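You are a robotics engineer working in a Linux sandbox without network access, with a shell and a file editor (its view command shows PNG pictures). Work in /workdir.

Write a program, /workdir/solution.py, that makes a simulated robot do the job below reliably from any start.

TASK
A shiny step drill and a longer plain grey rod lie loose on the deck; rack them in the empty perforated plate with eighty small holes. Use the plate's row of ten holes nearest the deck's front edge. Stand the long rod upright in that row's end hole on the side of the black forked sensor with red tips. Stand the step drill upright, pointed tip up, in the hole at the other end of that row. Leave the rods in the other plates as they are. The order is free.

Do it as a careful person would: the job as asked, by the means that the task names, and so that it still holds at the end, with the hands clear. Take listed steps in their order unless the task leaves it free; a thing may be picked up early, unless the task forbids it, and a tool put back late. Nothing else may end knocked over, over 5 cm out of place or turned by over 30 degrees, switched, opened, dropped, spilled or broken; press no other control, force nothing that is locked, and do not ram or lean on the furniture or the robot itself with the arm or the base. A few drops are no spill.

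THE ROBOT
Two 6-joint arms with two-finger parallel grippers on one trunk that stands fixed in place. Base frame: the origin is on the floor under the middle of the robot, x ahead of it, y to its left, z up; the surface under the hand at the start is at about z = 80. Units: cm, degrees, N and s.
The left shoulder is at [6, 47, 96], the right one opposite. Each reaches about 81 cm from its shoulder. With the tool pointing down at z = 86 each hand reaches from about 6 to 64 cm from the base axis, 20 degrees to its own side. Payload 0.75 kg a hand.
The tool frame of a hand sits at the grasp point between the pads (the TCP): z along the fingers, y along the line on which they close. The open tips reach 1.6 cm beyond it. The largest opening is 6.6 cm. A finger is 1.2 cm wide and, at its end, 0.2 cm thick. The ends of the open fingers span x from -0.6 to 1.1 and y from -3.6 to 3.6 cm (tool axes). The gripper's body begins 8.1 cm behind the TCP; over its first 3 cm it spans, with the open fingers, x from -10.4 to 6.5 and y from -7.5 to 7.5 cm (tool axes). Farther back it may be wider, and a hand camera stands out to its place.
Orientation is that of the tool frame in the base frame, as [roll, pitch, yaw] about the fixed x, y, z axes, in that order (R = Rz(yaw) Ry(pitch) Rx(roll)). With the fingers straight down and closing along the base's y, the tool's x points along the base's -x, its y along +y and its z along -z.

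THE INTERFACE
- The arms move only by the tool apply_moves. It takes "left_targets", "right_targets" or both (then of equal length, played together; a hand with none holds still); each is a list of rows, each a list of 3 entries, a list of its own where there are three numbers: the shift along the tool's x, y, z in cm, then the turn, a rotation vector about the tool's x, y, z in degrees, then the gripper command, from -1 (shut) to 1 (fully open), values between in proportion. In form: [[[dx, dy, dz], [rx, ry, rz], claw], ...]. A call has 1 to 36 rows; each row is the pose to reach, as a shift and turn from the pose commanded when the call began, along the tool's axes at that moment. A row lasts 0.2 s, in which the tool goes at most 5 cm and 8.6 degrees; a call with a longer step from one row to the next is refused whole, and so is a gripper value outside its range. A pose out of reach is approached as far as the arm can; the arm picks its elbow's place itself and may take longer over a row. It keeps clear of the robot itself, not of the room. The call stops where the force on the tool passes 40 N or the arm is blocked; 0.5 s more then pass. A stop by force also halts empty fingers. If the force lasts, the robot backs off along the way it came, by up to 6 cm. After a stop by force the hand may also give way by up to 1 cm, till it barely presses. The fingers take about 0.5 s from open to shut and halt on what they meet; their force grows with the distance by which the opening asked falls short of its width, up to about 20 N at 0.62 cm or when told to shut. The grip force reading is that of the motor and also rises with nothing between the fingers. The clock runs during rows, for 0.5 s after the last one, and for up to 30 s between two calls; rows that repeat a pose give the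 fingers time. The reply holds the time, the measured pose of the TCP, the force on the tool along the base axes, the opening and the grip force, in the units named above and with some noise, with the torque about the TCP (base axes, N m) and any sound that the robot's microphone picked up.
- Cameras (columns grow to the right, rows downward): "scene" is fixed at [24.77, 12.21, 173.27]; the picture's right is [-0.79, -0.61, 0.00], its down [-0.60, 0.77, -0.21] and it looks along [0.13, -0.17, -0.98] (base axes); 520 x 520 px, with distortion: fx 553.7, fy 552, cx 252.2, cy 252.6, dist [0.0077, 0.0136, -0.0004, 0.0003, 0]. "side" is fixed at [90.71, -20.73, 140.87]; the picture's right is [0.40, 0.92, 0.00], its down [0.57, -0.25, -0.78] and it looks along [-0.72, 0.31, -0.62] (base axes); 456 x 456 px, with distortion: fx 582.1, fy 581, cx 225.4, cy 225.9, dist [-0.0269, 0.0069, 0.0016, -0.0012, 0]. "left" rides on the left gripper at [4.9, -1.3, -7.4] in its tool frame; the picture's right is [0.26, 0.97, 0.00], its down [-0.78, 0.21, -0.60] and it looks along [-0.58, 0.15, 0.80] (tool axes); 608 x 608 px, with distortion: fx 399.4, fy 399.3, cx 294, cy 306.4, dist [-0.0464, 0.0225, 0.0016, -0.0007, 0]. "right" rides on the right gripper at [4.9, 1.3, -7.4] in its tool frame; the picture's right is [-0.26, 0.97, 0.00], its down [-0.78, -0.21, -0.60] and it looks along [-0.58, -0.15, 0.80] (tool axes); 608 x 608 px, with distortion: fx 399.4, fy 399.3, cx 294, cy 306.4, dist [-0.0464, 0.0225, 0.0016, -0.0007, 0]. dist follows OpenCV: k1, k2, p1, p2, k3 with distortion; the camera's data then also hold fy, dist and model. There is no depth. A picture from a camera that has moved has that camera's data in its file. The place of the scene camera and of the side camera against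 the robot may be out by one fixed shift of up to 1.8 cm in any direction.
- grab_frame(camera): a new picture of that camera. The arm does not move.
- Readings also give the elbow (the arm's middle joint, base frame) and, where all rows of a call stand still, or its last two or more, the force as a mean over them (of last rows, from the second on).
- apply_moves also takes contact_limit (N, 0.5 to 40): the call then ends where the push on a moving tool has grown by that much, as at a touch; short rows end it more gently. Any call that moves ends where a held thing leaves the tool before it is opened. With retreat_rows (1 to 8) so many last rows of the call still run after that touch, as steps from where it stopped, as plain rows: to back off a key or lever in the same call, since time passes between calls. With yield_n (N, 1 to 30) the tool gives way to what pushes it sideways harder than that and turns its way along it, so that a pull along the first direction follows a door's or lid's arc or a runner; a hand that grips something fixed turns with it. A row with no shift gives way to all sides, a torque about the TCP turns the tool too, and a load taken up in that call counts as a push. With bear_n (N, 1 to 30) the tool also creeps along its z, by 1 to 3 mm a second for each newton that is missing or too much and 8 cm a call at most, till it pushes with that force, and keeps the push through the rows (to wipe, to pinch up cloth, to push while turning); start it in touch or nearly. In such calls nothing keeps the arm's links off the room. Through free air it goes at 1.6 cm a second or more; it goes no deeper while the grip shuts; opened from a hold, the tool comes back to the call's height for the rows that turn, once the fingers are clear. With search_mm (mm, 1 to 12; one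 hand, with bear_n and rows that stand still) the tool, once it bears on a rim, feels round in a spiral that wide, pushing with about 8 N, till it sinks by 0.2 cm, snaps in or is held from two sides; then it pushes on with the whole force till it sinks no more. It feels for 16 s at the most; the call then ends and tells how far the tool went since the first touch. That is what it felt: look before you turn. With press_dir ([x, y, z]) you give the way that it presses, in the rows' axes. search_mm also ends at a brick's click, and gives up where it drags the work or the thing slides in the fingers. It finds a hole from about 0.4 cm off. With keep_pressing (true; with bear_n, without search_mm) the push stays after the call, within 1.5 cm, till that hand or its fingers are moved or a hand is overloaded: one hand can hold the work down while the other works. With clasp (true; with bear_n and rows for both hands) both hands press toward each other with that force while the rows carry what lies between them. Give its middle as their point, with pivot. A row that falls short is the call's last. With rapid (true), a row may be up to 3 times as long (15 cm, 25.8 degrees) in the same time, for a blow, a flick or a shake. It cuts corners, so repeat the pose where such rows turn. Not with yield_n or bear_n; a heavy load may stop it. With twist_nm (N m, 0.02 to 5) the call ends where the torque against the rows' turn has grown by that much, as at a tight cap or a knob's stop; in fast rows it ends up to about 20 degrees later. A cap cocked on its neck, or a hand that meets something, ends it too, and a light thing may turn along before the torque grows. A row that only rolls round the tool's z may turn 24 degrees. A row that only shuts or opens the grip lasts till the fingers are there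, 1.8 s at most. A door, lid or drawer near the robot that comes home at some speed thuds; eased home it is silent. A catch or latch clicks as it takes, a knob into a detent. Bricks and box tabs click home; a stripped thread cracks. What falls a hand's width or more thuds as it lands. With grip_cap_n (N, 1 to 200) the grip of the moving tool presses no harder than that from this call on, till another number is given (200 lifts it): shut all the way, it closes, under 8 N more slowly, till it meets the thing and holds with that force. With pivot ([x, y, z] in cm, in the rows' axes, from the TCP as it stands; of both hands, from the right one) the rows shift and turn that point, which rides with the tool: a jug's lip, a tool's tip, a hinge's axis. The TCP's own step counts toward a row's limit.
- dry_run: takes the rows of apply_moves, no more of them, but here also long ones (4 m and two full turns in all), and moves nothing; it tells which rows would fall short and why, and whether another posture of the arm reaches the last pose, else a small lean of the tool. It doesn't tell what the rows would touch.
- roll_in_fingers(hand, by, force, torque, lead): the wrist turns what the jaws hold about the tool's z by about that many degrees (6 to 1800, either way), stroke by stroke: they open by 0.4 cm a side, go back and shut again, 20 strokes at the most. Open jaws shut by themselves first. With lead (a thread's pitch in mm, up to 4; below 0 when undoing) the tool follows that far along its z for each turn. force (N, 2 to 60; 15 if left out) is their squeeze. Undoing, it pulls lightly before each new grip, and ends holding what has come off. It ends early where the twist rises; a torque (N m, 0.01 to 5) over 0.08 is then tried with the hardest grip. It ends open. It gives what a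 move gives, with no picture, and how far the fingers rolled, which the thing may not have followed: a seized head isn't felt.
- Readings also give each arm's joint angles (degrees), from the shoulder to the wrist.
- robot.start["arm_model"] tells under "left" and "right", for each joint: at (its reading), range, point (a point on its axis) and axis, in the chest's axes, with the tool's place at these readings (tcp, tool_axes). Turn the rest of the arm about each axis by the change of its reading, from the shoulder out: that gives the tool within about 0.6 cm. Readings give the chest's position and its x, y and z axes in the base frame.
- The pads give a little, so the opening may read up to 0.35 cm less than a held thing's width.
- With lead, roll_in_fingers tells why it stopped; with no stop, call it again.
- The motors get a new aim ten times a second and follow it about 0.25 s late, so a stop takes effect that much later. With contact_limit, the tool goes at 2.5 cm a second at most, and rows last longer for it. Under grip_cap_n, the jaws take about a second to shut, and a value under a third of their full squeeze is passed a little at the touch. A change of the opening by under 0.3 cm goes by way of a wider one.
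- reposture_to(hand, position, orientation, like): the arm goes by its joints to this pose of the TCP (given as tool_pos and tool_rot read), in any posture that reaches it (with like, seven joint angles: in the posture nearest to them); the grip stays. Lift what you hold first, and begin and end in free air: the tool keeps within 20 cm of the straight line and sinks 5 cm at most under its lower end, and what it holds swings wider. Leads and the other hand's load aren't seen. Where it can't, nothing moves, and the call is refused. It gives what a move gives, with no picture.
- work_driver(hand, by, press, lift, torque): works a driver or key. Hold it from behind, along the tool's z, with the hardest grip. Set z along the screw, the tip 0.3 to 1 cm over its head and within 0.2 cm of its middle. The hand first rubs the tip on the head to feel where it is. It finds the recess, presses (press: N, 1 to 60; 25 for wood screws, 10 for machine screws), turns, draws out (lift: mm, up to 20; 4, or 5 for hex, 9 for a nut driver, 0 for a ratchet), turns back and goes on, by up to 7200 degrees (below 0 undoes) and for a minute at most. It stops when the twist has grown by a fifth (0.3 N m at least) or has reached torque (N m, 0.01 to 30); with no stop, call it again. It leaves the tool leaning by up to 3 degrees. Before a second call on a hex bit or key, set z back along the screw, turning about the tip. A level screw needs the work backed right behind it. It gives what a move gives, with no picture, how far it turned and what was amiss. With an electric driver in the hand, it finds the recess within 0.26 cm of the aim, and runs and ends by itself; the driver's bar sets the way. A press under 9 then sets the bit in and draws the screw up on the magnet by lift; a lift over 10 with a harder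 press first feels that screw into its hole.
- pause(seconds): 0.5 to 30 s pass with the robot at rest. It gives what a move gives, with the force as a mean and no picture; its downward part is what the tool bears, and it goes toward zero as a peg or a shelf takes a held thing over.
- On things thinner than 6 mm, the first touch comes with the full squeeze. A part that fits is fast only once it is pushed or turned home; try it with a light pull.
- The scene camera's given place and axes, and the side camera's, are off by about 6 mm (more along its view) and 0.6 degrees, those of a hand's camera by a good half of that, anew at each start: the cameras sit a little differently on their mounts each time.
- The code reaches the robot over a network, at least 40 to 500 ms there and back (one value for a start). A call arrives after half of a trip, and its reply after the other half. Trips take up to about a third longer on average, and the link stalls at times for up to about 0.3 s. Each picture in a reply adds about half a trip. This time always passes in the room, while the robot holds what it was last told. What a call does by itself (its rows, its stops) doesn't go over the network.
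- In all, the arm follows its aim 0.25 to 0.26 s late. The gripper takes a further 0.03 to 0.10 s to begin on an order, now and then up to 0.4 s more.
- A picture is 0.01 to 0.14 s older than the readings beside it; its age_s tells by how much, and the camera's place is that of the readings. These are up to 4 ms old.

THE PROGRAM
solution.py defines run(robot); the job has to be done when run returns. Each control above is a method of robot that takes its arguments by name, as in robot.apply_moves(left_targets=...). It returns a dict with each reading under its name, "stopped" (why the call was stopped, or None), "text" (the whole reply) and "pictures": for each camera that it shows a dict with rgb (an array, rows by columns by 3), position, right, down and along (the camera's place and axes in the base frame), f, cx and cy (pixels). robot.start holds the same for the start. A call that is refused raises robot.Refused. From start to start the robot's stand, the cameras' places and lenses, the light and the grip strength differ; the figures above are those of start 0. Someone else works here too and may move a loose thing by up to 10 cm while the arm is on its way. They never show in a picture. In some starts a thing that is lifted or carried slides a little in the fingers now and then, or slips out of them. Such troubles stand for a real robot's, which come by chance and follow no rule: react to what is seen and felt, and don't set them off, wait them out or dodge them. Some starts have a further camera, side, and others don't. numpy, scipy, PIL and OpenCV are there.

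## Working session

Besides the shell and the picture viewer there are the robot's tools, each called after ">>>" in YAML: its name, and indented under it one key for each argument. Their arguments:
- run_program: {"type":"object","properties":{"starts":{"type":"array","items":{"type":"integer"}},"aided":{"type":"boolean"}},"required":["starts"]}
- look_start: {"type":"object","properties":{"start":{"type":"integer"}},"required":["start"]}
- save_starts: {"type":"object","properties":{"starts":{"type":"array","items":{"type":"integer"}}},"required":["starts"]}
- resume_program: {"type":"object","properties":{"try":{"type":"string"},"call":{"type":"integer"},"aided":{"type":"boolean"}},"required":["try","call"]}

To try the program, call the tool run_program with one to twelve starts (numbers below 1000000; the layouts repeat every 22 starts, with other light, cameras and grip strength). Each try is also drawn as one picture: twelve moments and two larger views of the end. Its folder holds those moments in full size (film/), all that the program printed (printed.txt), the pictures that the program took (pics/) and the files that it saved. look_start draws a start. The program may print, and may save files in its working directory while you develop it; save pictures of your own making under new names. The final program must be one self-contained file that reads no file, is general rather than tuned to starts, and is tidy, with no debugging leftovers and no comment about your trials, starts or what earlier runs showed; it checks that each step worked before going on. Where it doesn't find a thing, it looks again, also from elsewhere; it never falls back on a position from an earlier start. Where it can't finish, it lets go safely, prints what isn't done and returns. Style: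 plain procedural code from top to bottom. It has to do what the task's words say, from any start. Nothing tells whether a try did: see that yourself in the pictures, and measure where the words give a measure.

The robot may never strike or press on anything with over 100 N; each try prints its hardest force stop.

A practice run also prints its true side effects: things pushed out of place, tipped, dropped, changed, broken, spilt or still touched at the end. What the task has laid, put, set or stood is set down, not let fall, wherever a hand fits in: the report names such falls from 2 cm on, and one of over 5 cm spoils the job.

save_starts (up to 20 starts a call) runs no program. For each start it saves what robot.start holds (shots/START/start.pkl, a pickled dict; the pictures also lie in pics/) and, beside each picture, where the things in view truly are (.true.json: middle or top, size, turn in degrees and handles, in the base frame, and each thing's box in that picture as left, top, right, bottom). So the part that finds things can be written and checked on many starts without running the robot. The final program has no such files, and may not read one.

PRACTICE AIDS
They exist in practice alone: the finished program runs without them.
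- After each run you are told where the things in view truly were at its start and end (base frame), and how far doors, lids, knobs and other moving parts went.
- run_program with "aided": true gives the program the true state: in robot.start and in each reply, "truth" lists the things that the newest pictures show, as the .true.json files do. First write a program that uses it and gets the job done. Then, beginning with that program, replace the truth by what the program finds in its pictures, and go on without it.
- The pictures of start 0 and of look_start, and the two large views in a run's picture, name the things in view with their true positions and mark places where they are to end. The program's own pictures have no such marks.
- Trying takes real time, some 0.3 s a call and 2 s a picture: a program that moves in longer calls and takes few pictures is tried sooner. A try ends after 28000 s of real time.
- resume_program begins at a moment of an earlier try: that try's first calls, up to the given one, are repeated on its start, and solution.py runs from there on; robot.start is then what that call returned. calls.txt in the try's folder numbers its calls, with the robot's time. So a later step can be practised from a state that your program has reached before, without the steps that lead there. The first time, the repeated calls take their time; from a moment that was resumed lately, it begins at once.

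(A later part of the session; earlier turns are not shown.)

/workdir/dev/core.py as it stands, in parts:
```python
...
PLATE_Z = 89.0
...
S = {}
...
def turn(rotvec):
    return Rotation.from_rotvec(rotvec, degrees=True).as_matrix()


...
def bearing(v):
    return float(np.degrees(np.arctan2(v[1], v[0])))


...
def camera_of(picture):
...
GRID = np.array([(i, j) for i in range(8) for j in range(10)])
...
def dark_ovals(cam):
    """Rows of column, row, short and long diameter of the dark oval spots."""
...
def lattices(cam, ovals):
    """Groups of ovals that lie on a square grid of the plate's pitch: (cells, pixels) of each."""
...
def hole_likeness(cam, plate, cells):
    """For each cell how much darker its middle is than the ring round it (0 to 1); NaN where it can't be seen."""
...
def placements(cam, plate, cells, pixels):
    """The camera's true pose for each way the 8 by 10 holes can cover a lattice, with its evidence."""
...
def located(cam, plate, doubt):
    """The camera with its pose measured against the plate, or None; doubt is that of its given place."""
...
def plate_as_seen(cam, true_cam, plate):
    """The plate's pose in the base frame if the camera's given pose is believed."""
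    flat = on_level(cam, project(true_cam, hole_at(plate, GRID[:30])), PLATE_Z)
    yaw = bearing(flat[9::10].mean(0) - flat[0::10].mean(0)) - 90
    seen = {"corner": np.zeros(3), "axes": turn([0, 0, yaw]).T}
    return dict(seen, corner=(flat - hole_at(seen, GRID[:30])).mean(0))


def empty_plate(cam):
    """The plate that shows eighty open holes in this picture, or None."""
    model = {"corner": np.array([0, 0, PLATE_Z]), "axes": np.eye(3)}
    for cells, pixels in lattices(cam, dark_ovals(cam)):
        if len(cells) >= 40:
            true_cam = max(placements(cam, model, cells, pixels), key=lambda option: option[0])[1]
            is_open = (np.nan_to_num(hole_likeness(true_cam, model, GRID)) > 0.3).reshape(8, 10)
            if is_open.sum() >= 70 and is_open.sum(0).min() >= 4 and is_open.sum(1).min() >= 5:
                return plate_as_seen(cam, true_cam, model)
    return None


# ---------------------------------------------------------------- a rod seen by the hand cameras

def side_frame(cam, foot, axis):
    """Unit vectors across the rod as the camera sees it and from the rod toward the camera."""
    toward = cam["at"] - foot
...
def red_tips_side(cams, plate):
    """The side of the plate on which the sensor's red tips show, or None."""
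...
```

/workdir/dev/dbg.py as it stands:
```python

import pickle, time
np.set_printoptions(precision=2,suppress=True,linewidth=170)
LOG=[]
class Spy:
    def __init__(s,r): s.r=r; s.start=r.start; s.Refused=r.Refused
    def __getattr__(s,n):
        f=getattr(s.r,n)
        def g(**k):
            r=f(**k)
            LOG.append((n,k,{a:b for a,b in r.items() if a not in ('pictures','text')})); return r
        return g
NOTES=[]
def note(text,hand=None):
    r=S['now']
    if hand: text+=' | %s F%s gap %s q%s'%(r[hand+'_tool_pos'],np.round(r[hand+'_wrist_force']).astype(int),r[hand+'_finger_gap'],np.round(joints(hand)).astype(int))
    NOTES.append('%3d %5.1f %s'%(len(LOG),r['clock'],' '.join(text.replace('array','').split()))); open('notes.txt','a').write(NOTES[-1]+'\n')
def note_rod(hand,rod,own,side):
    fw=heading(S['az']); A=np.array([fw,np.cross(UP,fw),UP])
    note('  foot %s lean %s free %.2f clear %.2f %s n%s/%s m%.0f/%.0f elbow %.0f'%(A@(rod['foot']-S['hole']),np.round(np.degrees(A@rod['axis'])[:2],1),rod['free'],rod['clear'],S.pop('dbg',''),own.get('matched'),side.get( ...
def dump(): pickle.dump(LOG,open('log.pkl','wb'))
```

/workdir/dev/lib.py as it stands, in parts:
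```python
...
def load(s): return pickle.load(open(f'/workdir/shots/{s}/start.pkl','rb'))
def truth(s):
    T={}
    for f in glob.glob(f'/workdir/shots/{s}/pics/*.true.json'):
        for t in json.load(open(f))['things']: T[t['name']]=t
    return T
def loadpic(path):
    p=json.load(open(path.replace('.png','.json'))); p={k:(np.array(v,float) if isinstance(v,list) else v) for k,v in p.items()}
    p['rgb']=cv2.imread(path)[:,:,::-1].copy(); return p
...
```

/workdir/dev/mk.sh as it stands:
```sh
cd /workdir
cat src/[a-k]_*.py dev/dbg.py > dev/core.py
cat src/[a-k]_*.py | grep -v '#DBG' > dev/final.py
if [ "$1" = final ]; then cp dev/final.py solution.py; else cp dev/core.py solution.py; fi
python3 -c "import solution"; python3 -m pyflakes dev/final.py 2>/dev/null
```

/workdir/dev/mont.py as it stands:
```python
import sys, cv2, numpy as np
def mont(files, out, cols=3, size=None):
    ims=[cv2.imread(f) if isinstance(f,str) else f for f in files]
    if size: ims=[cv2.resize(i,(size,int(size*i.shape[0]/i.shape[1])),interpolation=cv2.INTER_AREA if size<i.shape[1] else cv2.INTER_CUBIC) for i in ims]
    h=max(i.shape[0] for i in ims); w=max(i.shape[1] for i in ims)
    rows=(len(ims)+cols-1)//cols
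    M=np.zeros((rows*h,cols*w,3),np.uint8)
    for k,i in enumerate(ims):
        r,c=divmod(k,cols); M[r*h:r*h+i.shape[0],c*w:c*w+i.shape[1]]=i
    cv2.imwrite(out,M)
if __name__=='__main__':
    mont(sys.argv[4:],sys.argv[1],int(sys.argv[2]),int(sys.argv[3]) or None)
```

View /tmp/m.png

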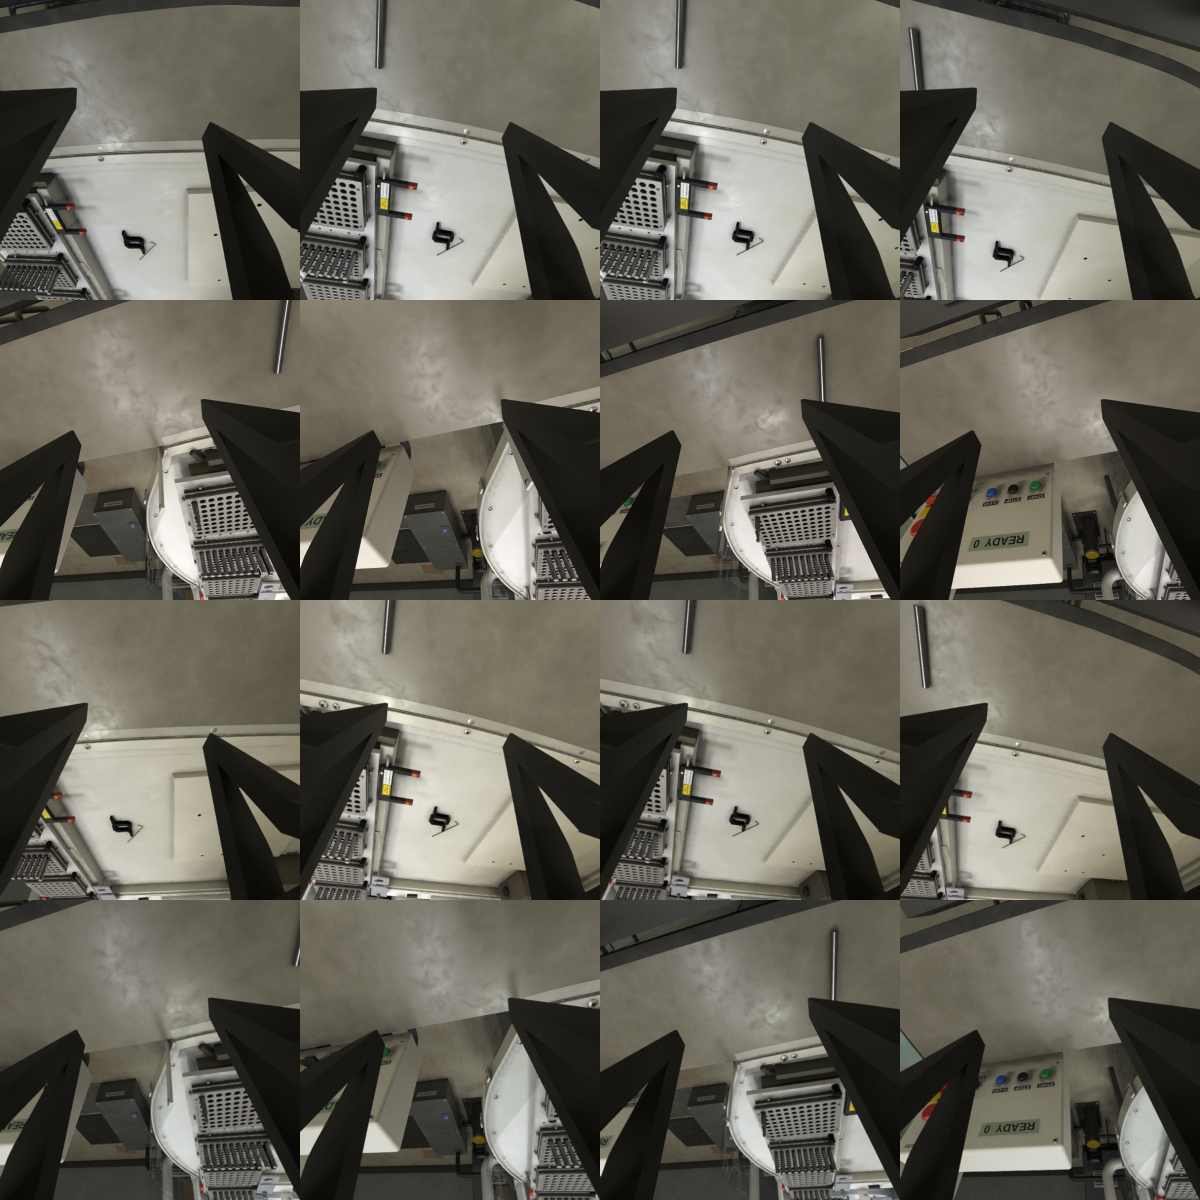

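```bash
cd /workdir; grep -E 'look|az' runs/018_start8/notes.txt runs/018_start17/notes.txt | cut -c6-130; ls runs/018_start8/pics/*.png | xargs -n1 basename | tr '\n' ' ' | cut -c500-800;  ls runs/018_start17/pics/*.png | xargs -n1 basename | tr '\n' ' ' | cut -c50-200; python3 dev/mont.py /tmp/m.png 3 400 runs/018_start14/pics/{000_scene,004_scene,005_side,006_left,008_right,012_left}.png
```

```text
018_start8/notes.txt:  3   4.1 drill az -23 bar (([ 32.51, -13.28, 80.95]), -3)
018_start8/notes.txt:  7  12.8 pick look 11 (([ 32.66, -12.78, 80.68]), -2, 'L8.2 f7.4')
018_start8/notes.txt:  9  15.0 pick look 4 (([ 32.64, -12.94, 80.71]), -3, 'L8.3 f7.3')
018_start8/notes.txt: 71 117.0 rod az -11 bar (([28.55, 4.8 , 81.12]), 0)
018_start8/notes.txt: 74 124.6 pick look 11 (([29.57, 5.17, 81.05]), 3, 'L12.1 f1.1')
018_start8/notes.txt: 77 128.1 pick look 4 None
018_start8/notes.txt: 80 132.1 pick look 20 None
018_start8/notes.txt: 84 141.1 rod az -11 bar (([28.06, 12.77, 80.69]), -160)
018_start8/notes.txt: 88 149.6 pick look 11 (([29.04, 13.08, 80.97]), 24, 'L12.0 f1.2')
018_start8/notes.txt: 91 152.9 pick look 4 (([29.47, 13.46, 81.24]), -158, 'L12.4 f0.9')
018_start17/notes.txt:  3   5.1 drill az -23 bar (([ 32.1 , -13.19, 80.75]), -4)
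018_start17/notes.txt:  6  12.3 pick look 11 (([ 32.32, -13.35, 80.41]), -5, 'L8.1 f6.5')
018_start17/notes.txt:  8  14.4 pick look 4 None
018_start17/notes.txt: 11  18.3 pick look 20 (([36.98, -8.59, 80.54]), 8, 'L8.2 f6.8')
018_start17/notes.txt: 14  21.8 pick look 11 (([36.95, -8.38, 80.28]), 8, 'L8.1 f8.0')
018_start17/notes.txt: 16  23.9 pick look 4 (([37.16, -8.57, 80.37]), 7, 'L8.1 f6.7')
018_start17/notes.txt: 26  45.5 drill az -23 bar (([35.96, -7.73, 80.95]), 5)
018_start17/notes.txt: 30  54.3 pick look 11 (([36.11, -7.52, 80.41]), 5, 'L8.1 f7.1')
018_start17/notes.txt: 32  56.4 pick look 4 (([36.35, -7.72, 80.46]), 5, 'L8.1 f8.6')
018_start17/notes.txt: 89 149.1 rod az -11 bar (([28.96, 4.36, 80.4 ]), 3)
018_start17/notes.txt: 92 156.4 pick look 11 (([30.02, 5. , 80.54]), 3, 'L11.8 f1.1')
018_start17/notes.txt: 94 158.4 pick look 4 (([30.34, 5.11, 80.73]), 5, 'L11.9 f1.2')
g 093_left.png 096_left.png 100_left.png 105_left.png 110_left.png 113_left.png 121_left.png 129_left.png 130_right.png 133_left.png 134_right.png 136_left.png 137_right.png 139_left.png 140_right.png 143_left.png 144_right.png 146_left.png 147_right.png 149_left.png 150_right.png 152_left.png 153_ri
.png 004_right.png 008_right.png 010_right.png 014_right.png 017_right.png 020_right.png 033_right.png 038_right.png 040_right.png 048_right.png 059_ri
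```

View /tmp/m.png

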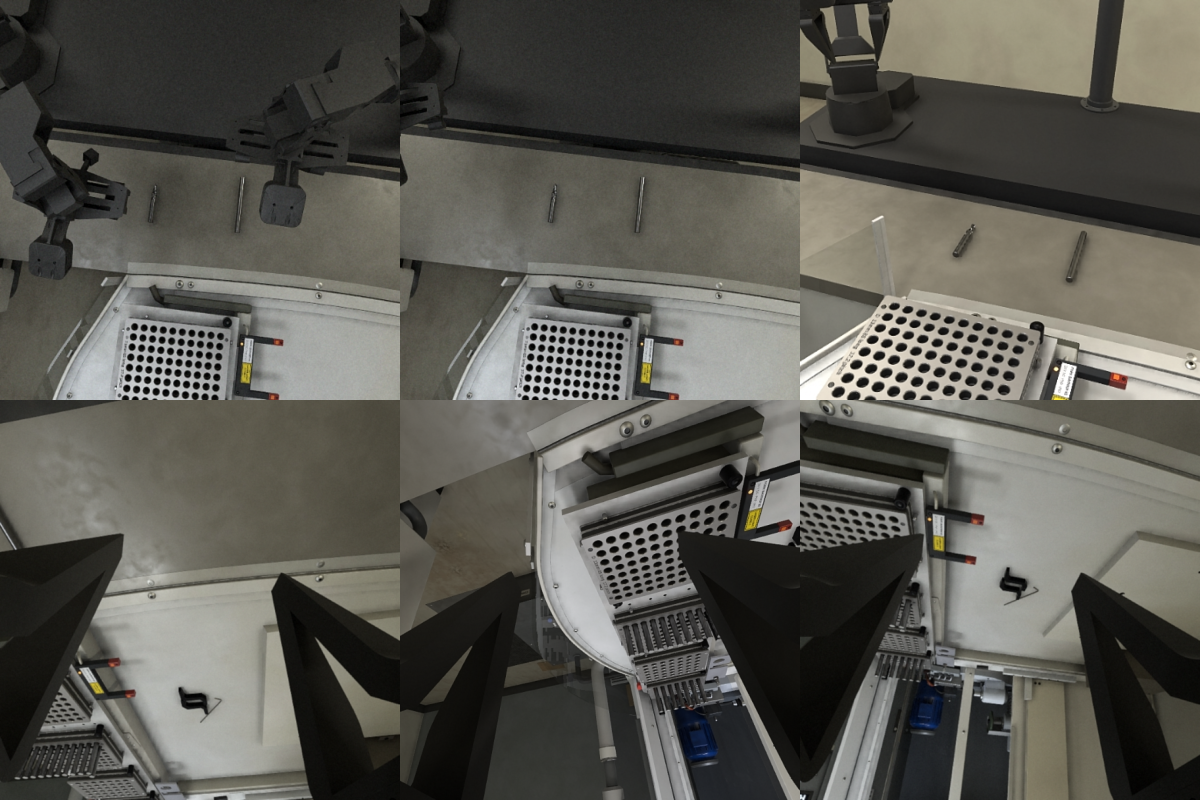

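>>> save_starts:
  starts: [22,23,24,25,26,27,28,29,30,31,32,33,34,35,36,37,38,39,40,41]

```text
shots/22: start.pkl, pics/000_scene.true.json, pics/000_right.true.json, pics/000_left.true.json, pics/000_side.true.json
shots/23: start.pkl, pics/000_scene.true.json, pics/000_right.true.json, pics/000_left.true.json, pics/000_side.true.json
shots/24: start.pkl, pics/000_scene.true.json, pics/000_right.true.json, pics/000_left.true.json, pics/000_side.true.json
shots/25: start.pkl, pics/000_scene.true.json, pics/000_right.true.json, pics/000_left.true.json, pics/000_side.true.json
shots/26: start.pkl, pics/000_scene.true.json, pics/000_right.true.json, pics/000_left.true.json, pics/000_side.true.json
shots/27: start.pkl, pics/000_scene.true.json, pics/000_right.true.json, pics/000_left.true.json, pics/000_side.true.json
shots/28: start.pkl, pics/000_scene.true.json, pics/000_right.true.json, pics/000_left.true.json, pics/000_side.true.json
shots/29: start.pkl, pics/000_scene.true.json, pics/000_right.true.json, pics/000_left.true.json, pics/000_side.true.json
shots/30: start.pkl, pics/000_scene.true.json, pics/000_right.true.json, pics/000_left.true.json, pics/000_side.true.json
shots/31: start.pkl, pics/000_scene.true.json, pics/000_right.true.json, pics/000_left.true.json, pics/000_side.true.json
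shots/32: start.pkl, pics/000_scene.true.json, pics/000_right.true.json, pics/000_left.true.json, pics/000_side.true.json
shots/33: start.pkl, pics/000_scene.true.json, pics/000_right.true.json, pics/000_left.true.json, pics/000_side.true.json
shots/34: start.pkl, pics/000_scene.true.json, pics/000_right.true.json, pics/000_left.true.json, pics/000_side.true.json
shots/35: start.pkl, pics/000_scene.true.json, pics/000_right.true.json, pics/000_left.true.json, pics/000_side.true.json
shots/36: start.pkl, pics/000_scene.true.json, pics/000_right.true.json, pics/000_left.true.json, pics/000_side.true.json
shots/37: start.pkl, pics/000_scene.true.json, pics/000_right.true.json, pics/000_left.true.json, pics/000_side.true.json
shots/38: start.pkl, pics/000_scene.true.json, pics/000_right.true.json, pics/000_left.true.json, pics/000_side.true.json
shots/39: start.pkl, pics/000_scene.true.json, pics/000_right.true.json, pics/000_left.true.json, pics/000_side.true.json
shots/40: start.pkl, pics/000_scene.true.json, pics/000_right.true.json, pics/000_left.true.json, pics/000_side.true.json
shots/41: start.pkl, pics/000_scene.true.json, pics/000_right.true.json, pics/000_left.true.json, pics/000_side.true.json
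```

>>> save_starts:
  starts: [42,43,44,45,46,47,48,49,50,51,52,53,54,55,56,57,58,59,60,61]

```text
shots/42: start.pkl, pics/000_scene.true.json, pics/000_right.true.json, pics/000_left.true.json, pics/000_side.true.json
shots/43: start.pkl, pics/000_scene.true.json, pics/000_right.true.json, pics/000_left.true.json, pics/000_side.true.json
shots/44: start.pkl, pics/000_scene.true.json, pics/000_right.true.json, pics/000_left.true.json, pics/000_side.true.json
shots/45: start.pkl, pics/000_scene.true.json, pics/000_right.true.json, pics/000_left.true.json, pics/000_side.true.json
shots/46: start.pkl, pics/000_scene.true.json, pics/000_right.true.json, pics/000_left.true.json, pics/000_side.true.json
shots/47: start.pkl, pics/000_scene.true.json, pics/000_right.true.json, pics/000_left.true.json, pics/000_side.true.json
shots/48: start.pkl, pics/000_scene.true.json, pics/000_right.true.json, pics/000_left.true.json, pics/000_side.true.json
shots/49: start.pkl, pics/000_scene.true.json, pics/000_right.true.json, pics/000_left.true.json, pics/000_side.true.json
shots/50: start.pkl, pics/000_scene.true.json, pics/000_right.true.json, pics/000_left.true.json, pics/000_side.true.json
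shots/51: start.pkl, pics/000_scene.true.json, pics/000_right.true.json, pics/000_left.true.json, pics/000_side.true.json
shots/52: start.pkl, pics/000_scene.true.json, pics/000_right.true.json, pics/000_left.true.json, pics/000_side.true.json
shots/53: start.pkl, pics/000_scene.true.json, pics/000_right.true.json, pics/000_left.true.json, pics/000_side.true.json
shots/54: start.pkl, pics/000_scene.true.json, pics/000_right.true.json, pics/000_left.true.json, pics/000_side.true.json
shots/55: start.pkl, pics/000_scene.true.json, pics/000_right.true.json, pics/000_left.true.json, pics/000_side.true.json
shots/56: start.pkl, pics/000_scene.true.json, pics/000_right.true.json, pics/000_left.true.json, pics/000_side.true.json
shots/57: start.pkl, pics/000_scene.true.json, pics/000_right.true.json, pics/000_left.true.json, pics/000_side.true.json
shots/58: start.pkl, pics/000_scene.true.json, pics/000_right.true.json, pics/000_left.true.json, pics/000_side.true.json
shots/59: start.pkl, pics/000_scene.true.json, pics/000_right.true.json, pics/000_left.true.json, pics/000_side.true.json
shots/60: start.pkl, pics/000_scene.true.json, pics/000_right.true.json, pics/000_left.true.json, pics/000_side.true.json
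shots/61: start.pkl, pics/000_scene.true.json, pics/000_right.true.json, pics/000_left.true.json, pics/000_side.true.json
```

```bash
cd /workdir; python3 - <<'E'
def sub(p,a,b):
    s=open(p).read(); assert s.count(a)==1,(p,a,s.count(a)); open(p,'w').write(s.replace(a,b))
s=open('src/e_plate.py').read()
i=s.index('def empty_plate')
s=s[:i]+'''def empty_plate(cam):
    """The plate of eighty holes if most of them show in this picture and they are open, else None."""
    model = {"corner": np.array([0, 0, PLATE_Z]), "axes": np.eye(3)}
    for cells, pixels in lattices(cam, dark_ovals(cam)):
        if len(cells) >= 35:
            options = sorted(placements(cam, model, cells, pixels), key=lambda option: -option[0])
            (score, true_cam), (rival, _) = options[:2]
            likeness = hole_likeness(true_cam, model, GRID)
            seen = likeness[~np.isnan(likeness)]
            S["dbg"] = "cells %d seen %d open %d margin %.1f" % (len(cells), len(seen), (seen > 0.3).sum(), score - rival)  #DBG
            if (seen > 0.3).sum() >= max(50, 0.85 * len(seen)) and score - rival > 2.5:
                return plate_as_seen(cam, true_cam, model)
    return None


'''
open('src/e_plate.py','w').write(s)
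E
sh dev/mk.sh
cat > dev/t30.py <<'E'
import sys; sys.path.insert(0,'dev')
from core import *
from lib import load,truth
from multiprocessing import Pool
def f(s):
    st=load(s); T=truth(s); h=np.array(T['plate D row 1 hole 10']['top'] if 'plate D row 1 hole 10' in T else [0,0,0]); o='%2d'%s; cams=[]
    for n in ('scene','side','left','right'):
        if n not in st['pictures']: o+=' | no '+n; continue
        cam=camera_of(st['pictures'][n]); cams.append(cam); S['dbg']=''; p=empty_plate(cam)
        if n in('scene','side') or S['dbg']:
            o+=' | %s %s'%(n[:2],' '.join(S['dbg'].split()[1::2]))
            if p: o+=' e%s y%.1f %s'%(np.round((p['corner']-h)[:2],1),bearing(p['axes'][0]),red_tips_side(cams,p))
    return o
with Pool(2) as P:
    for o in P.map(f,range(int(sys.argv[1]),int(sys.argv[2]))): print(o)
E
python3 dev/t30.py 0 62
```

```text
 0 | sc 80 80 80 7.9 e[-0.  -0.3] y1.2 left | si 68 64 64 4.8 e[-1.   0.3] y0.8 left | le 44 69 44 3.2 | ri 62 80 63 0.2
 1 | sc 78 76 76 6.7 e[1.2 0.3] y0.8 left | si 80 80 80 8.0 e[ 0.3 -0.1] y0.7 left | ri 57 80 57 0.4
 2 | sc 76 74 74 6.4 e[-0.7  0.7] y0.7 left | si 80 80 80 8.0 e[0.1 0.2] y0.9 left | le 41 72 41 2.6 | ri 41 78 41 0.8
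 3 | sc 80 80 80 7.3 e[-0.7 -0.7] y0.5 left | si 80 80 80 7.5 e[-1.4  0.5] y0.6 left
 4 | sc 80 80 80 7.9 e[-0.2 -0.2] y0.4 None | si 80 77 77 6.8 e[-0.4  0.5] y0.7 left | ri 68 80 68 0.9
 5 | sc 60 58 58 3.4 e[0.3 1.2] y1.0 left | si 80 80 80 7.9 e[0.2 0.7] y0.5 left | ri 63 74 63 2.2
 6 | sc 55 52 52 3.2 e[ 0.3 -1.1] y1.2 left | si 80 80 80 8.0 e[-0.8 -1. ] y0.7 left | le 67 80 68 0.5 | ri 67 80 67 0.1
 7 | sc 80 80 80 7.8 e[ 0.4 -0.2] y1.0 left | si 59 55 55 4.0 e[-0.2 -0. ] y0.9 left | le 44 61 44 3.2
 8 | sc 80 80 80 8.0 e[0.6 0.2] y0.7 left | si 60 56 56 3.1 e[-0.1 -0.7] y0.9 left | ri 69 80 70 1.5
 9 | sc 80 80 80 7.5 e[0.5 0.5] y1.1 left | si 80 80 80 7.9 e[-0.9  1. ] y0.9 left | le 58 80 59 0.2
10 | sc 80 80 80 7.5 e[ 0.5 -0.6] y1.3 None | si 
11 | sc 72 69 69 6.2 e[-0.7  0.3] y0.6 left | si 80 80 80 8.0 e[-0.1 -0.8] y0.8 left | le 69 80 68 1.5
12 | sc 80 80 80 7.7 e[ 0.1 -0.3] y1.5 left | si 80 80 80 8.0 e[0.5 0. ] y0.7 left | le 44 67 46 3.2 | ri 67 80 67 0.1
13 | sc 80 80 80 7.0 e[ 0.1 -0.2] y1.4 left | si 77 76 76 6.8 e[-0.5 -0.2] y1.0 left | le 38 45 38 3.0
14 | sc 67 64 64 2.7 e[1.4 0. ] y0.7 left | si 62 58 58 4.0 e[-0.4 -0.4] y0.7 left | le 54 80 56 0.7
15 | sc 80 80 80 7.6 e[ 0.5 -0.1] y0.3 left | si 80 80 80 8.0 e[-0.3 -0.6] y0.6 left | le 73 80 73 2.8 e[1.5 0.1] y2.8 left | ri 37 57 37 3.2
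16 | sc 80 80 80 7.7 e[ 0.3 -0.4] y0.2 left | si 71 67 67 5.3 e[-0.6  0.2] y0.5 left | le 37 59 37 3.0
17 | sc 80 80 80 7.9 e[-0.6  0. ] y1.0 left | si 80 80 80 8.0 e[-0.8 -1.5] y0.8 left | le 66 80 66 0.9 | ri 50 80 50 0.0
18 | sc 80 80 80 7.7 e[0.5 0.3] y0.2 left | si 68 63 63 4.4 e[-0.8  0.7] y0.9 left | ri 39 65 41 2.4
19 | sc 49 46 46 3.4 | si 80 80 80 8.0 e[-1.6 -2.1] y0.7 left | ri 60 80 60 0.0
20 | sc 50 46 46 3.1 | si 78 80 80 7.8 e[-1.1  1.9] y0.8 left | le 48 72 48 2.7 | ri 80 80 80 7.9 e[ 1.4 -1.7] y-4.3 left
21 | sc 80 80 80 6.9 e[-0.6 -0.6] y1.2 left | si 80 80 80 8.0 e[-1.  -1.6] y1.0 left
22 | sc 59 55 55 3.3 e[-0.2 -0.2] y0.3 left | si 80 80 80 8.0 e[ 0.1 -0.4] y0.6 left | le 56 80 58 0.5 | ri 43 76 45 1.1
23 | sc 80 80 80 8.0 e[ 1.5 -0.1] y1.0 left | si 50 50 50 3.7 e[-0.7 -0.3] y0.4 left
24 | sc 52 50 50 3.0 e[ 0.5 -0.5] y1.3 left | si 80 80 80 8.0 e[-0.  -0.9] y0.8 left | ri 36 79 36 0.4
25 | sc 80 80 80 8.0 e[2.3 0.1] y1.2 left | si 51 47 47 4.0 | ri 47 72 47 3.2
26 | sc 80 80 80 8.0 e[-1.   0.5] y0.1 left | si 50 47 47 4.0
27 | sc 80 80 80 8.0 e[-0.6  0.4] y1.2 left | si 60 58 58 4.0 e[-0.9 -0.5] y1.2 left | le 50 77 51 1.2 | ri 62 80 62 0.0
28 | sc 80 80 80 7.9 e[1.1 0.4] y1.0 left | si 71 68 68 5.8 e[-0.4  0.6] y0.9 left | le 39 61 39 3.0 | ri 50 80 51 0.1
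29 | sc 80 80 80 8.0 e[-0.1  0.6] y0.3 left | si 55 80 80 8.0 e[-0.2  0.7] y0.7 left | le 49 54 49 3.1 | ri 47 80 47 0.0
30 | sc 71 68 68 4.5 e[ 0.6 -0.4] y0.8 left | si  | le 61 76 62 1.5 | ri 52 80 53 0.1
31 | sc 47 44 44 3.2 | si 80 80 80 8.0 e[-0.5 -0.3] y0.4 left | le 36 68 37 3.2
32 | sc 80 80 80 7.9 e[1.6 1.2] y1.1 left | si 80 80 80 7.8 e[-0.1 -0.1] y0.6 left | le 40 63 41 3.2
33 | sc 47 43 43 2.8 | si 80 80 80 8.0 e[0.7 0.3] y1.1 left | le 37 60 38 3.2 | ri 65 80 65 0.1
34 | sc 69 65 65 4.8 e[-1.3 -0.5] y0.9 left | si 68 80 77 4.9 e[21.3 -0.8] y-1.0 None | le 49 77 49 0.6 | ri 65 80 65 0.1
35 | sc 73 69 69 5.2 e[ 0.3 -0.5] y1.4 None | si 67 80 78 3.4 e[21.5  0. ] y-1.4 None | le 67 70 67 3.2 e[3.9 0.2] y1.1 left
36 | sc 80 80 80 7.9 e[ 1.2 -0.2] y0.4 left | si 55 52 52 4.0 e[-0.7 -0.9] y1.0 left | le 36 60 36 2.9 | ri 46 80 47 0.0
37 | sc 37 80 70 4.5 e[24.5 -0.8] y-0.8 None | si 71 68 68 6.2 e[-0.8 -0.7] y0.1 left | ri 75 80 75 3.7 e[3.2 0.1] y5.3 left
38 | sc 80 80 80 8.0 e[-0.6 -0.9] y0.2 None | si 77 77 77 6.8 e[-0.2  0.9] y1.1 left | ri 64 80 65 0.1
39 | sc 80 80 80 7.4 e[-0.3  1.4] y0.9 left | si 56 54 54 3.0 e[-0.6 -0.7] y0.9 left | le 68 80 66 1.0
40 | sc 80 80 80 7.9 e[-0.3 -0.7] y1.2 left | si 81 79 79 7.3 e[-0.7  0.6] y0.9 left | le 39 61 39 3.0 | ri 46 75 46 1.5
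41 | sc 76 71 71 3.2 e[-1.1  0.1] y0.8 left | si 80 80 80 8.0 e[-0.3  0.7] y1.1 left | ri 67 80 67 0.7
42 | sc 42 38 38 3.1 | si 60 80 80 7.6 e[-0.1 -0.6] y1.0 left | le 38 72 38 2.7 | ri 63 80 63 0.0
43 | sc 80 80 80 7.9 e[ 0.5 -0.8] y0.6 left | si 45 40 40 3.8 | le 35 55 36 3.1 | ri 57 72 57 3.1
44 | sc 54 50 50 3.4 e[-0.3  0.5] y0.8 left | si 80 80 80 8.0 e[-0.  -1.3] y0.7 left | le 49 80 50 0.0 | ri 74 80 74 3.6 e[-0.2 -3.9] y1.7 left
45 | sc 80 80 80 7.8 e[-0.1  0.6] y1.4 left | si 50 50 50 4.0 e[-0.8  0.4] y0.8 left
46 | sc 73 69 69 5.1 e[1.7 1.8] y1.0 left | si 75 80 80 8.0 e[-0.6 -0.6] y0.3 left | le 60 80 60 0.2
47 | sc 80 80 80 7.8 e[ 0.3 -0.4] y-0.1 None | si 47 44 44 3.7 | le 41 69 42 3.1
48 | sc 80 80 80 8.0 e[ 2.6 -0.1] y1.2 None | si 55 53 53 4.0 e[-0.6 -0.4] y0.7 left | le 42 67 43 3.2 | ri 72 80 73 2.7 e[ 2.6 -0.6] y-1.1 left
49 | sc 52 45 45 2.9 | si 80 79 79 7.0 e[-0.6 -0.2] y0.8 left | le 48 80 49 0.1 | ri 39 75 39 2.0
50 | sc 75 73 73 6.3 e[0.9 0.4] y0.7 left | si 52 77 77 5.9 e[ 1.4 -1.5] y1.3 left | le 64 80 64 0.2 | ri 44 76 44 1.6
51 | sc 80 80 80 7.9 e[-0.2 -0.4] y-0.4 left | si 80 80 80 7.3 e[ 0.  -0.2] y0.9 left | ri 64 80 64 0.0
52 | sc 39 36 36 3.4 | si 80 80 80 7.1 e[-1.1 -0.2] y1.0 left | le 52 75 53 2.1
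53 | sc 80 80 80 7.8 e[0.5 1.2] y0.9 left | si 50 50 50 4.0 e[-0.7  0.1] y0.7 left | ri 58 80 58 0.1
54 | sc 80 80 80 7.9 e[-0.7  0.6] y0.7 left | si 80 80 80 6.0 e[ 0.1 -1.3] y1.0 left | le 49 80 50 0.1
55 | sc 80 80 80 8.0 e[ 0.1 -0.3] y0.6 left | si 80 80 80 8.0 e[ 0.1 -0.4] y1.4 left | ri 37 80 38 0.1
56 | sc 75 72 72 5.2 e[-0.  -0.3] y1.6 left | si 79 80 80 8.0 e[ 0.5 -0.4] y0.5 left | le 73 80 73 2.4 | ri 65 80 65 0.0
57 | sc 80 80 80 8.0 e[ 1.  -0.2] y1.0 left | si 77 74 74 6.2 e[0.3 0.3] y0.7 left
58 | sc 80 80 80 7.6 e[ 0.1 -0.7] y1.0 left | si 80 80 80 7.8 e[0.2 0.3] y1.0 left | le 75 80 74 3.8 e[-1.4  1.3] y3.7 left | ri 77 80 77 4.8 e[5.2 1.8] y5.5 left
59 | sc 80 80 80 7.9 e[ 1.  -0.7] y1.5 None | si 52 48 48 3.6 | ri 41 52 41 2.9
60 | sc 80 80 80 7.9 e[ 2.9 -1.4] y1.0 None | si 
61 | sc 68 64 64 5.6 e[-0.1  0.5] y0.7 left | si 80 80 80 7.8 e[-1.5 -0.4] y1.1 left | le 39 59 38 3.0 | ri 55 80 56 0.0
```

```bash
cd /workdir; python3 dev/mont.py /tmp/m.png 3 450 shots/37/pics/000_scene.png shots/34/pics/000_side.png shots/60/pics/000_scene.png shots/10/pics/000_side.png shots/60/pics/000_side.png shots/52/pics/000_scene.png
```

```text
(no output)
```

View /tmp/m.png

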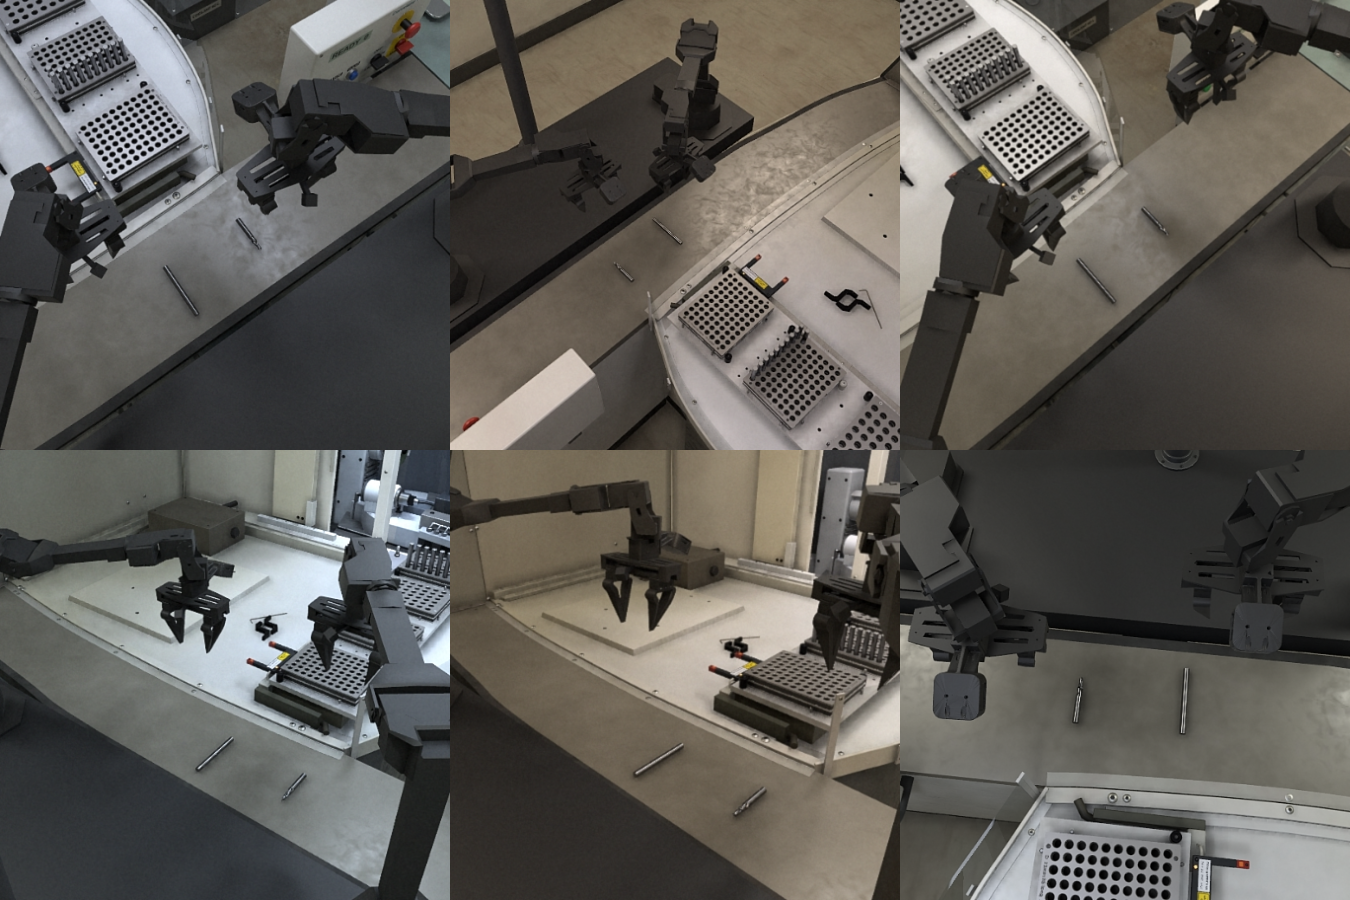

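```bash
cd /workdir; for d in runs/018_start*; do grep -A1 hover $d/notes.txt | grep foot | cut -c11-130; done; grep -h plate runs/01[78]*/notes.txt | cut -c10-80 | head -20
```

```text
foot [-5.05 -0.44 3.55] lean [-2.6 1.7] free 5.18 clear 0.64 end 0.00 2.07 n29/74 m3/5 elbow 82
foot [-5.75 -0.5 2.59] lean [ 6.6 -1.4] free 4.19 clear 0.70 end -0.02 2.00 n41/76 m2/6 elbow 50
foot [-4.9 0.9 4.02] lean [ 0.6 -0.8] free 4.76 clear 0.92 end 0.00 2.63 n50/61 m2/5 elbow 95
foot [-5.92 -0.62 2.74] lean [ 4.5 -2.6] free 4.50 clear 0.66 end 0.00 2.22 n37/79 m2/7 elbow 81
foot [-5.84 1. 3.35] lean [15. 6.] free 4.53 clear 0.96 end 0.00 2.62 n62/66 m2/5 elbow 68
foot [-6.74 0.05 3.54] lean [-1.2 2.8] free 5.06 clear 0.61 end 0.00 2.28 n47/71 m2/5 elbow 66
foot [-7.07 -0.69 4.69] lean [ 6.9 -5.4] free 4.88 clear 0.77 end 0.00 2.62 n59/58 m3/5 elbow 85
foot [-4.85 0.05 3.8 ] lean [-5.1 6. ] free 5.12 clear 0.53 end 0.00 2.18 n35/75 m3/4 elbow 47
foot [-5.04 1.05 4.43] lean [ 3.6 -1.4] free 4.91 clear 0.68 end 0.00 2.46 n49/53 m2/4 elbow 96
foot [-6.3 -1.19 4.17] lean [-8.6 1.1] free 5.19 clear 0.38 end 0.00 2.17 n26/68 m3/5 elbow 88
foot [-5.49 0.13 3.66] lean [0.7 2.4] free 4.73 clear 0.70 end 0.00 2.38 n41/70 m2/5 elbow 63
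foot [-5.04 -0.81 4.83] lean [-5.3 -1.7] free 5.29 clear 0.83 end 0.00 2.54 n41/64 m1/5 elbow 83
 plate (([ 56.9 , -17.77, 89. ]), 1.3) left
 plate (([ 56.33, -13.04, 89. ]), 0.8) left
 plate (([56.47, -7.55, 89. ]), 1.5) left
 plate (([ 56.83, -17.39, 89. ]), 1.0) left
 plate (([ 57.03, -11.95, 89. ]), 0.7) left
 plate (([56.87, -6.75, 89. ]), 1.1) left
 plate (([ 56.54, -17.4 , 89. ]), 1.4) left
 plate None None
 plate (([56.91, -7.3 , 89. ]), 0.3) left
 plate (([ 56.71, -17.57, 89. ]), 0.2) left
 plate (([ 55.78, -12.18, 89. ]), 1.0) left
 plate (([56.9 , -6.91, 89. ]), 0.2) left
 plate (([ 54.78, -19.28, 89. ]), 0.7) left
 plate (([ 57.03, -11.95, 89. ]), 0.7) left
```

```bash
cd /workdir; cat > dev/t31.py <<'E'
import sys,glob,re; sys.path.insert(0,'dev')
from core import *
from lib import loadpic
from multiprocessing import Pool
def f(d):
    s=int(d.split('start')[1]); y0=[0,-10,-5][s%22%3] if s%22!=21 else -5
    plate={'corner':np.array([56.4,-7.2+y0,89.]),'axes':turn([0,0,0.8]).T}
    P=sorted(glob.glob(d+'/pics/*.png')); out=[]; last=-9
    for a,b in zip(P,P[1:]):
        na,nb=int(a.split('/')[-1][:3]),int(b.split('/')[-1][:3])
        if na>0 and nb==na+1 and a[-8:]!=b[-8:] and 'scene' not in a and 'side' not in a+b:
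            h=a.split('_')[-1][:-4]
            if not out or out[-1][0]!=h:
                e=[]
                for x in (a,b):
                    cam=camera_of(loadpic(x)); t=located(cam,plate,2.0); e.append(None if t is None else t['at']-cam['at'])
                out.append((h,*e))
    return s,out
with Pool(2) as P:
    for s,out in P.map(f,sorted(glob.glob('runs/01[378]_start*'))): print(s,'  '.join('%s hold %s watch %s'%(h[0],None if a is None else a.round(1),None if b is None else b.round(1)) for h,a,b in out))
E
python3 dev/t31.py
```

```text
0 r hold [-1.4  0.5 -0.4] watch [-0.8 -0.6 -0.1]
1 r hold [ 0.8 -0.1 -0.1] watch [-0.3 -0.3 -0.5]  l hold [-0.3  1.1 -0. ] watch [ 0.2  0.5 -0.8]
3 r hold [0.3 0.4 0.2] watch [-0.6  0.4 -0.4]  l hold [-1.2 -0.6 -0.6] watch [-0.4  0.   0.3]
4 r hold [ 0.1 -0.5 -0.9] watch [-0.4 -0.1  0. ]  l hold [-1.  -0.5  0. ] watch [ 0.2 -0.6 -0.7]
5 r hold [ 1.1 -1.5 -0.2] watch [-0.5 -0.3 -0.5]  l hold [-1.5 -1.2 -0.2] watch [ 1.2 -0.4 -0.1]
6 r hold [-0.1  0.6 -0.2] watch [-0.3 -0.6  0. ]  l hold [ 0.  -0.3  0. ] watch [-0.3  0.9 -0.4]
10 r hold [-0.5  0.   0.2] watch [-0.7 -0.3  0.1]  l hold [-1.  -0.8  0.3] watch [-0.1 -0.4  0.2]
11 r hold [-0.8  1.6 -0. ] watch [ 0.5 -0.3 -0.3]  l hold [0.2 0.  0.2] watch [-1.5  0.3  0.2]
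12 r hold [-0.8  0.8 -0.1] watch [-0.5 -0.5 -0.4]  l hold [-1.  -0.9 -0.2] watch [-0.8  0.4  0.1]
7 r hold [-0.  -1.2 -0.5] watch [-0.2  0.9  0.5]  l hold None watch [-0.1 -0.9  0.4]
8 r hold [-0.4 -0.3  0.1] watch [-0.8 -1.2 -0.8]
9 r hold None watch [-0.1  0.6  0.1]  l hold None watch [-0.1  0.5 -0.4]
13 r hold [ 0.8  0.2 -0.1] watch [1.1 0.8 0.7]
14 
15 r hold [ 0.7 -0.9 -0.4] watch [0.2 0.3 0. ]  l hold [0.4 0.4 0. ] watch [0.6 0.1 0.1]
16 r hold [ 0.2 -0.5 -0.1] watch [0.  0.7 0.5]  l hold [ 0.7  0.6 -0.3] watch [ 0.3 -0.   0.3]
17 r hold [-0.7  0.2  0.1] watch [-0.1 -0.2 -0.2]  l hold None watch [-0.1 -0.3  0.2]
18 r hold [-0.3 -0.1 -0.3] watch [-0.   0.6  0. ]  l hold [0.  0.1 0.1] watch [ 0.2 -0.6 -0.6]
19 r hold [0.3 0.9 0.1] watch [-0.6  0.2 -0.3]
8 r hold [-0.4 -0.3  0.1] watch [-0.8 -1.2 -0.9]  l hold None watch [ 0.1 -0.4  0.2]
```

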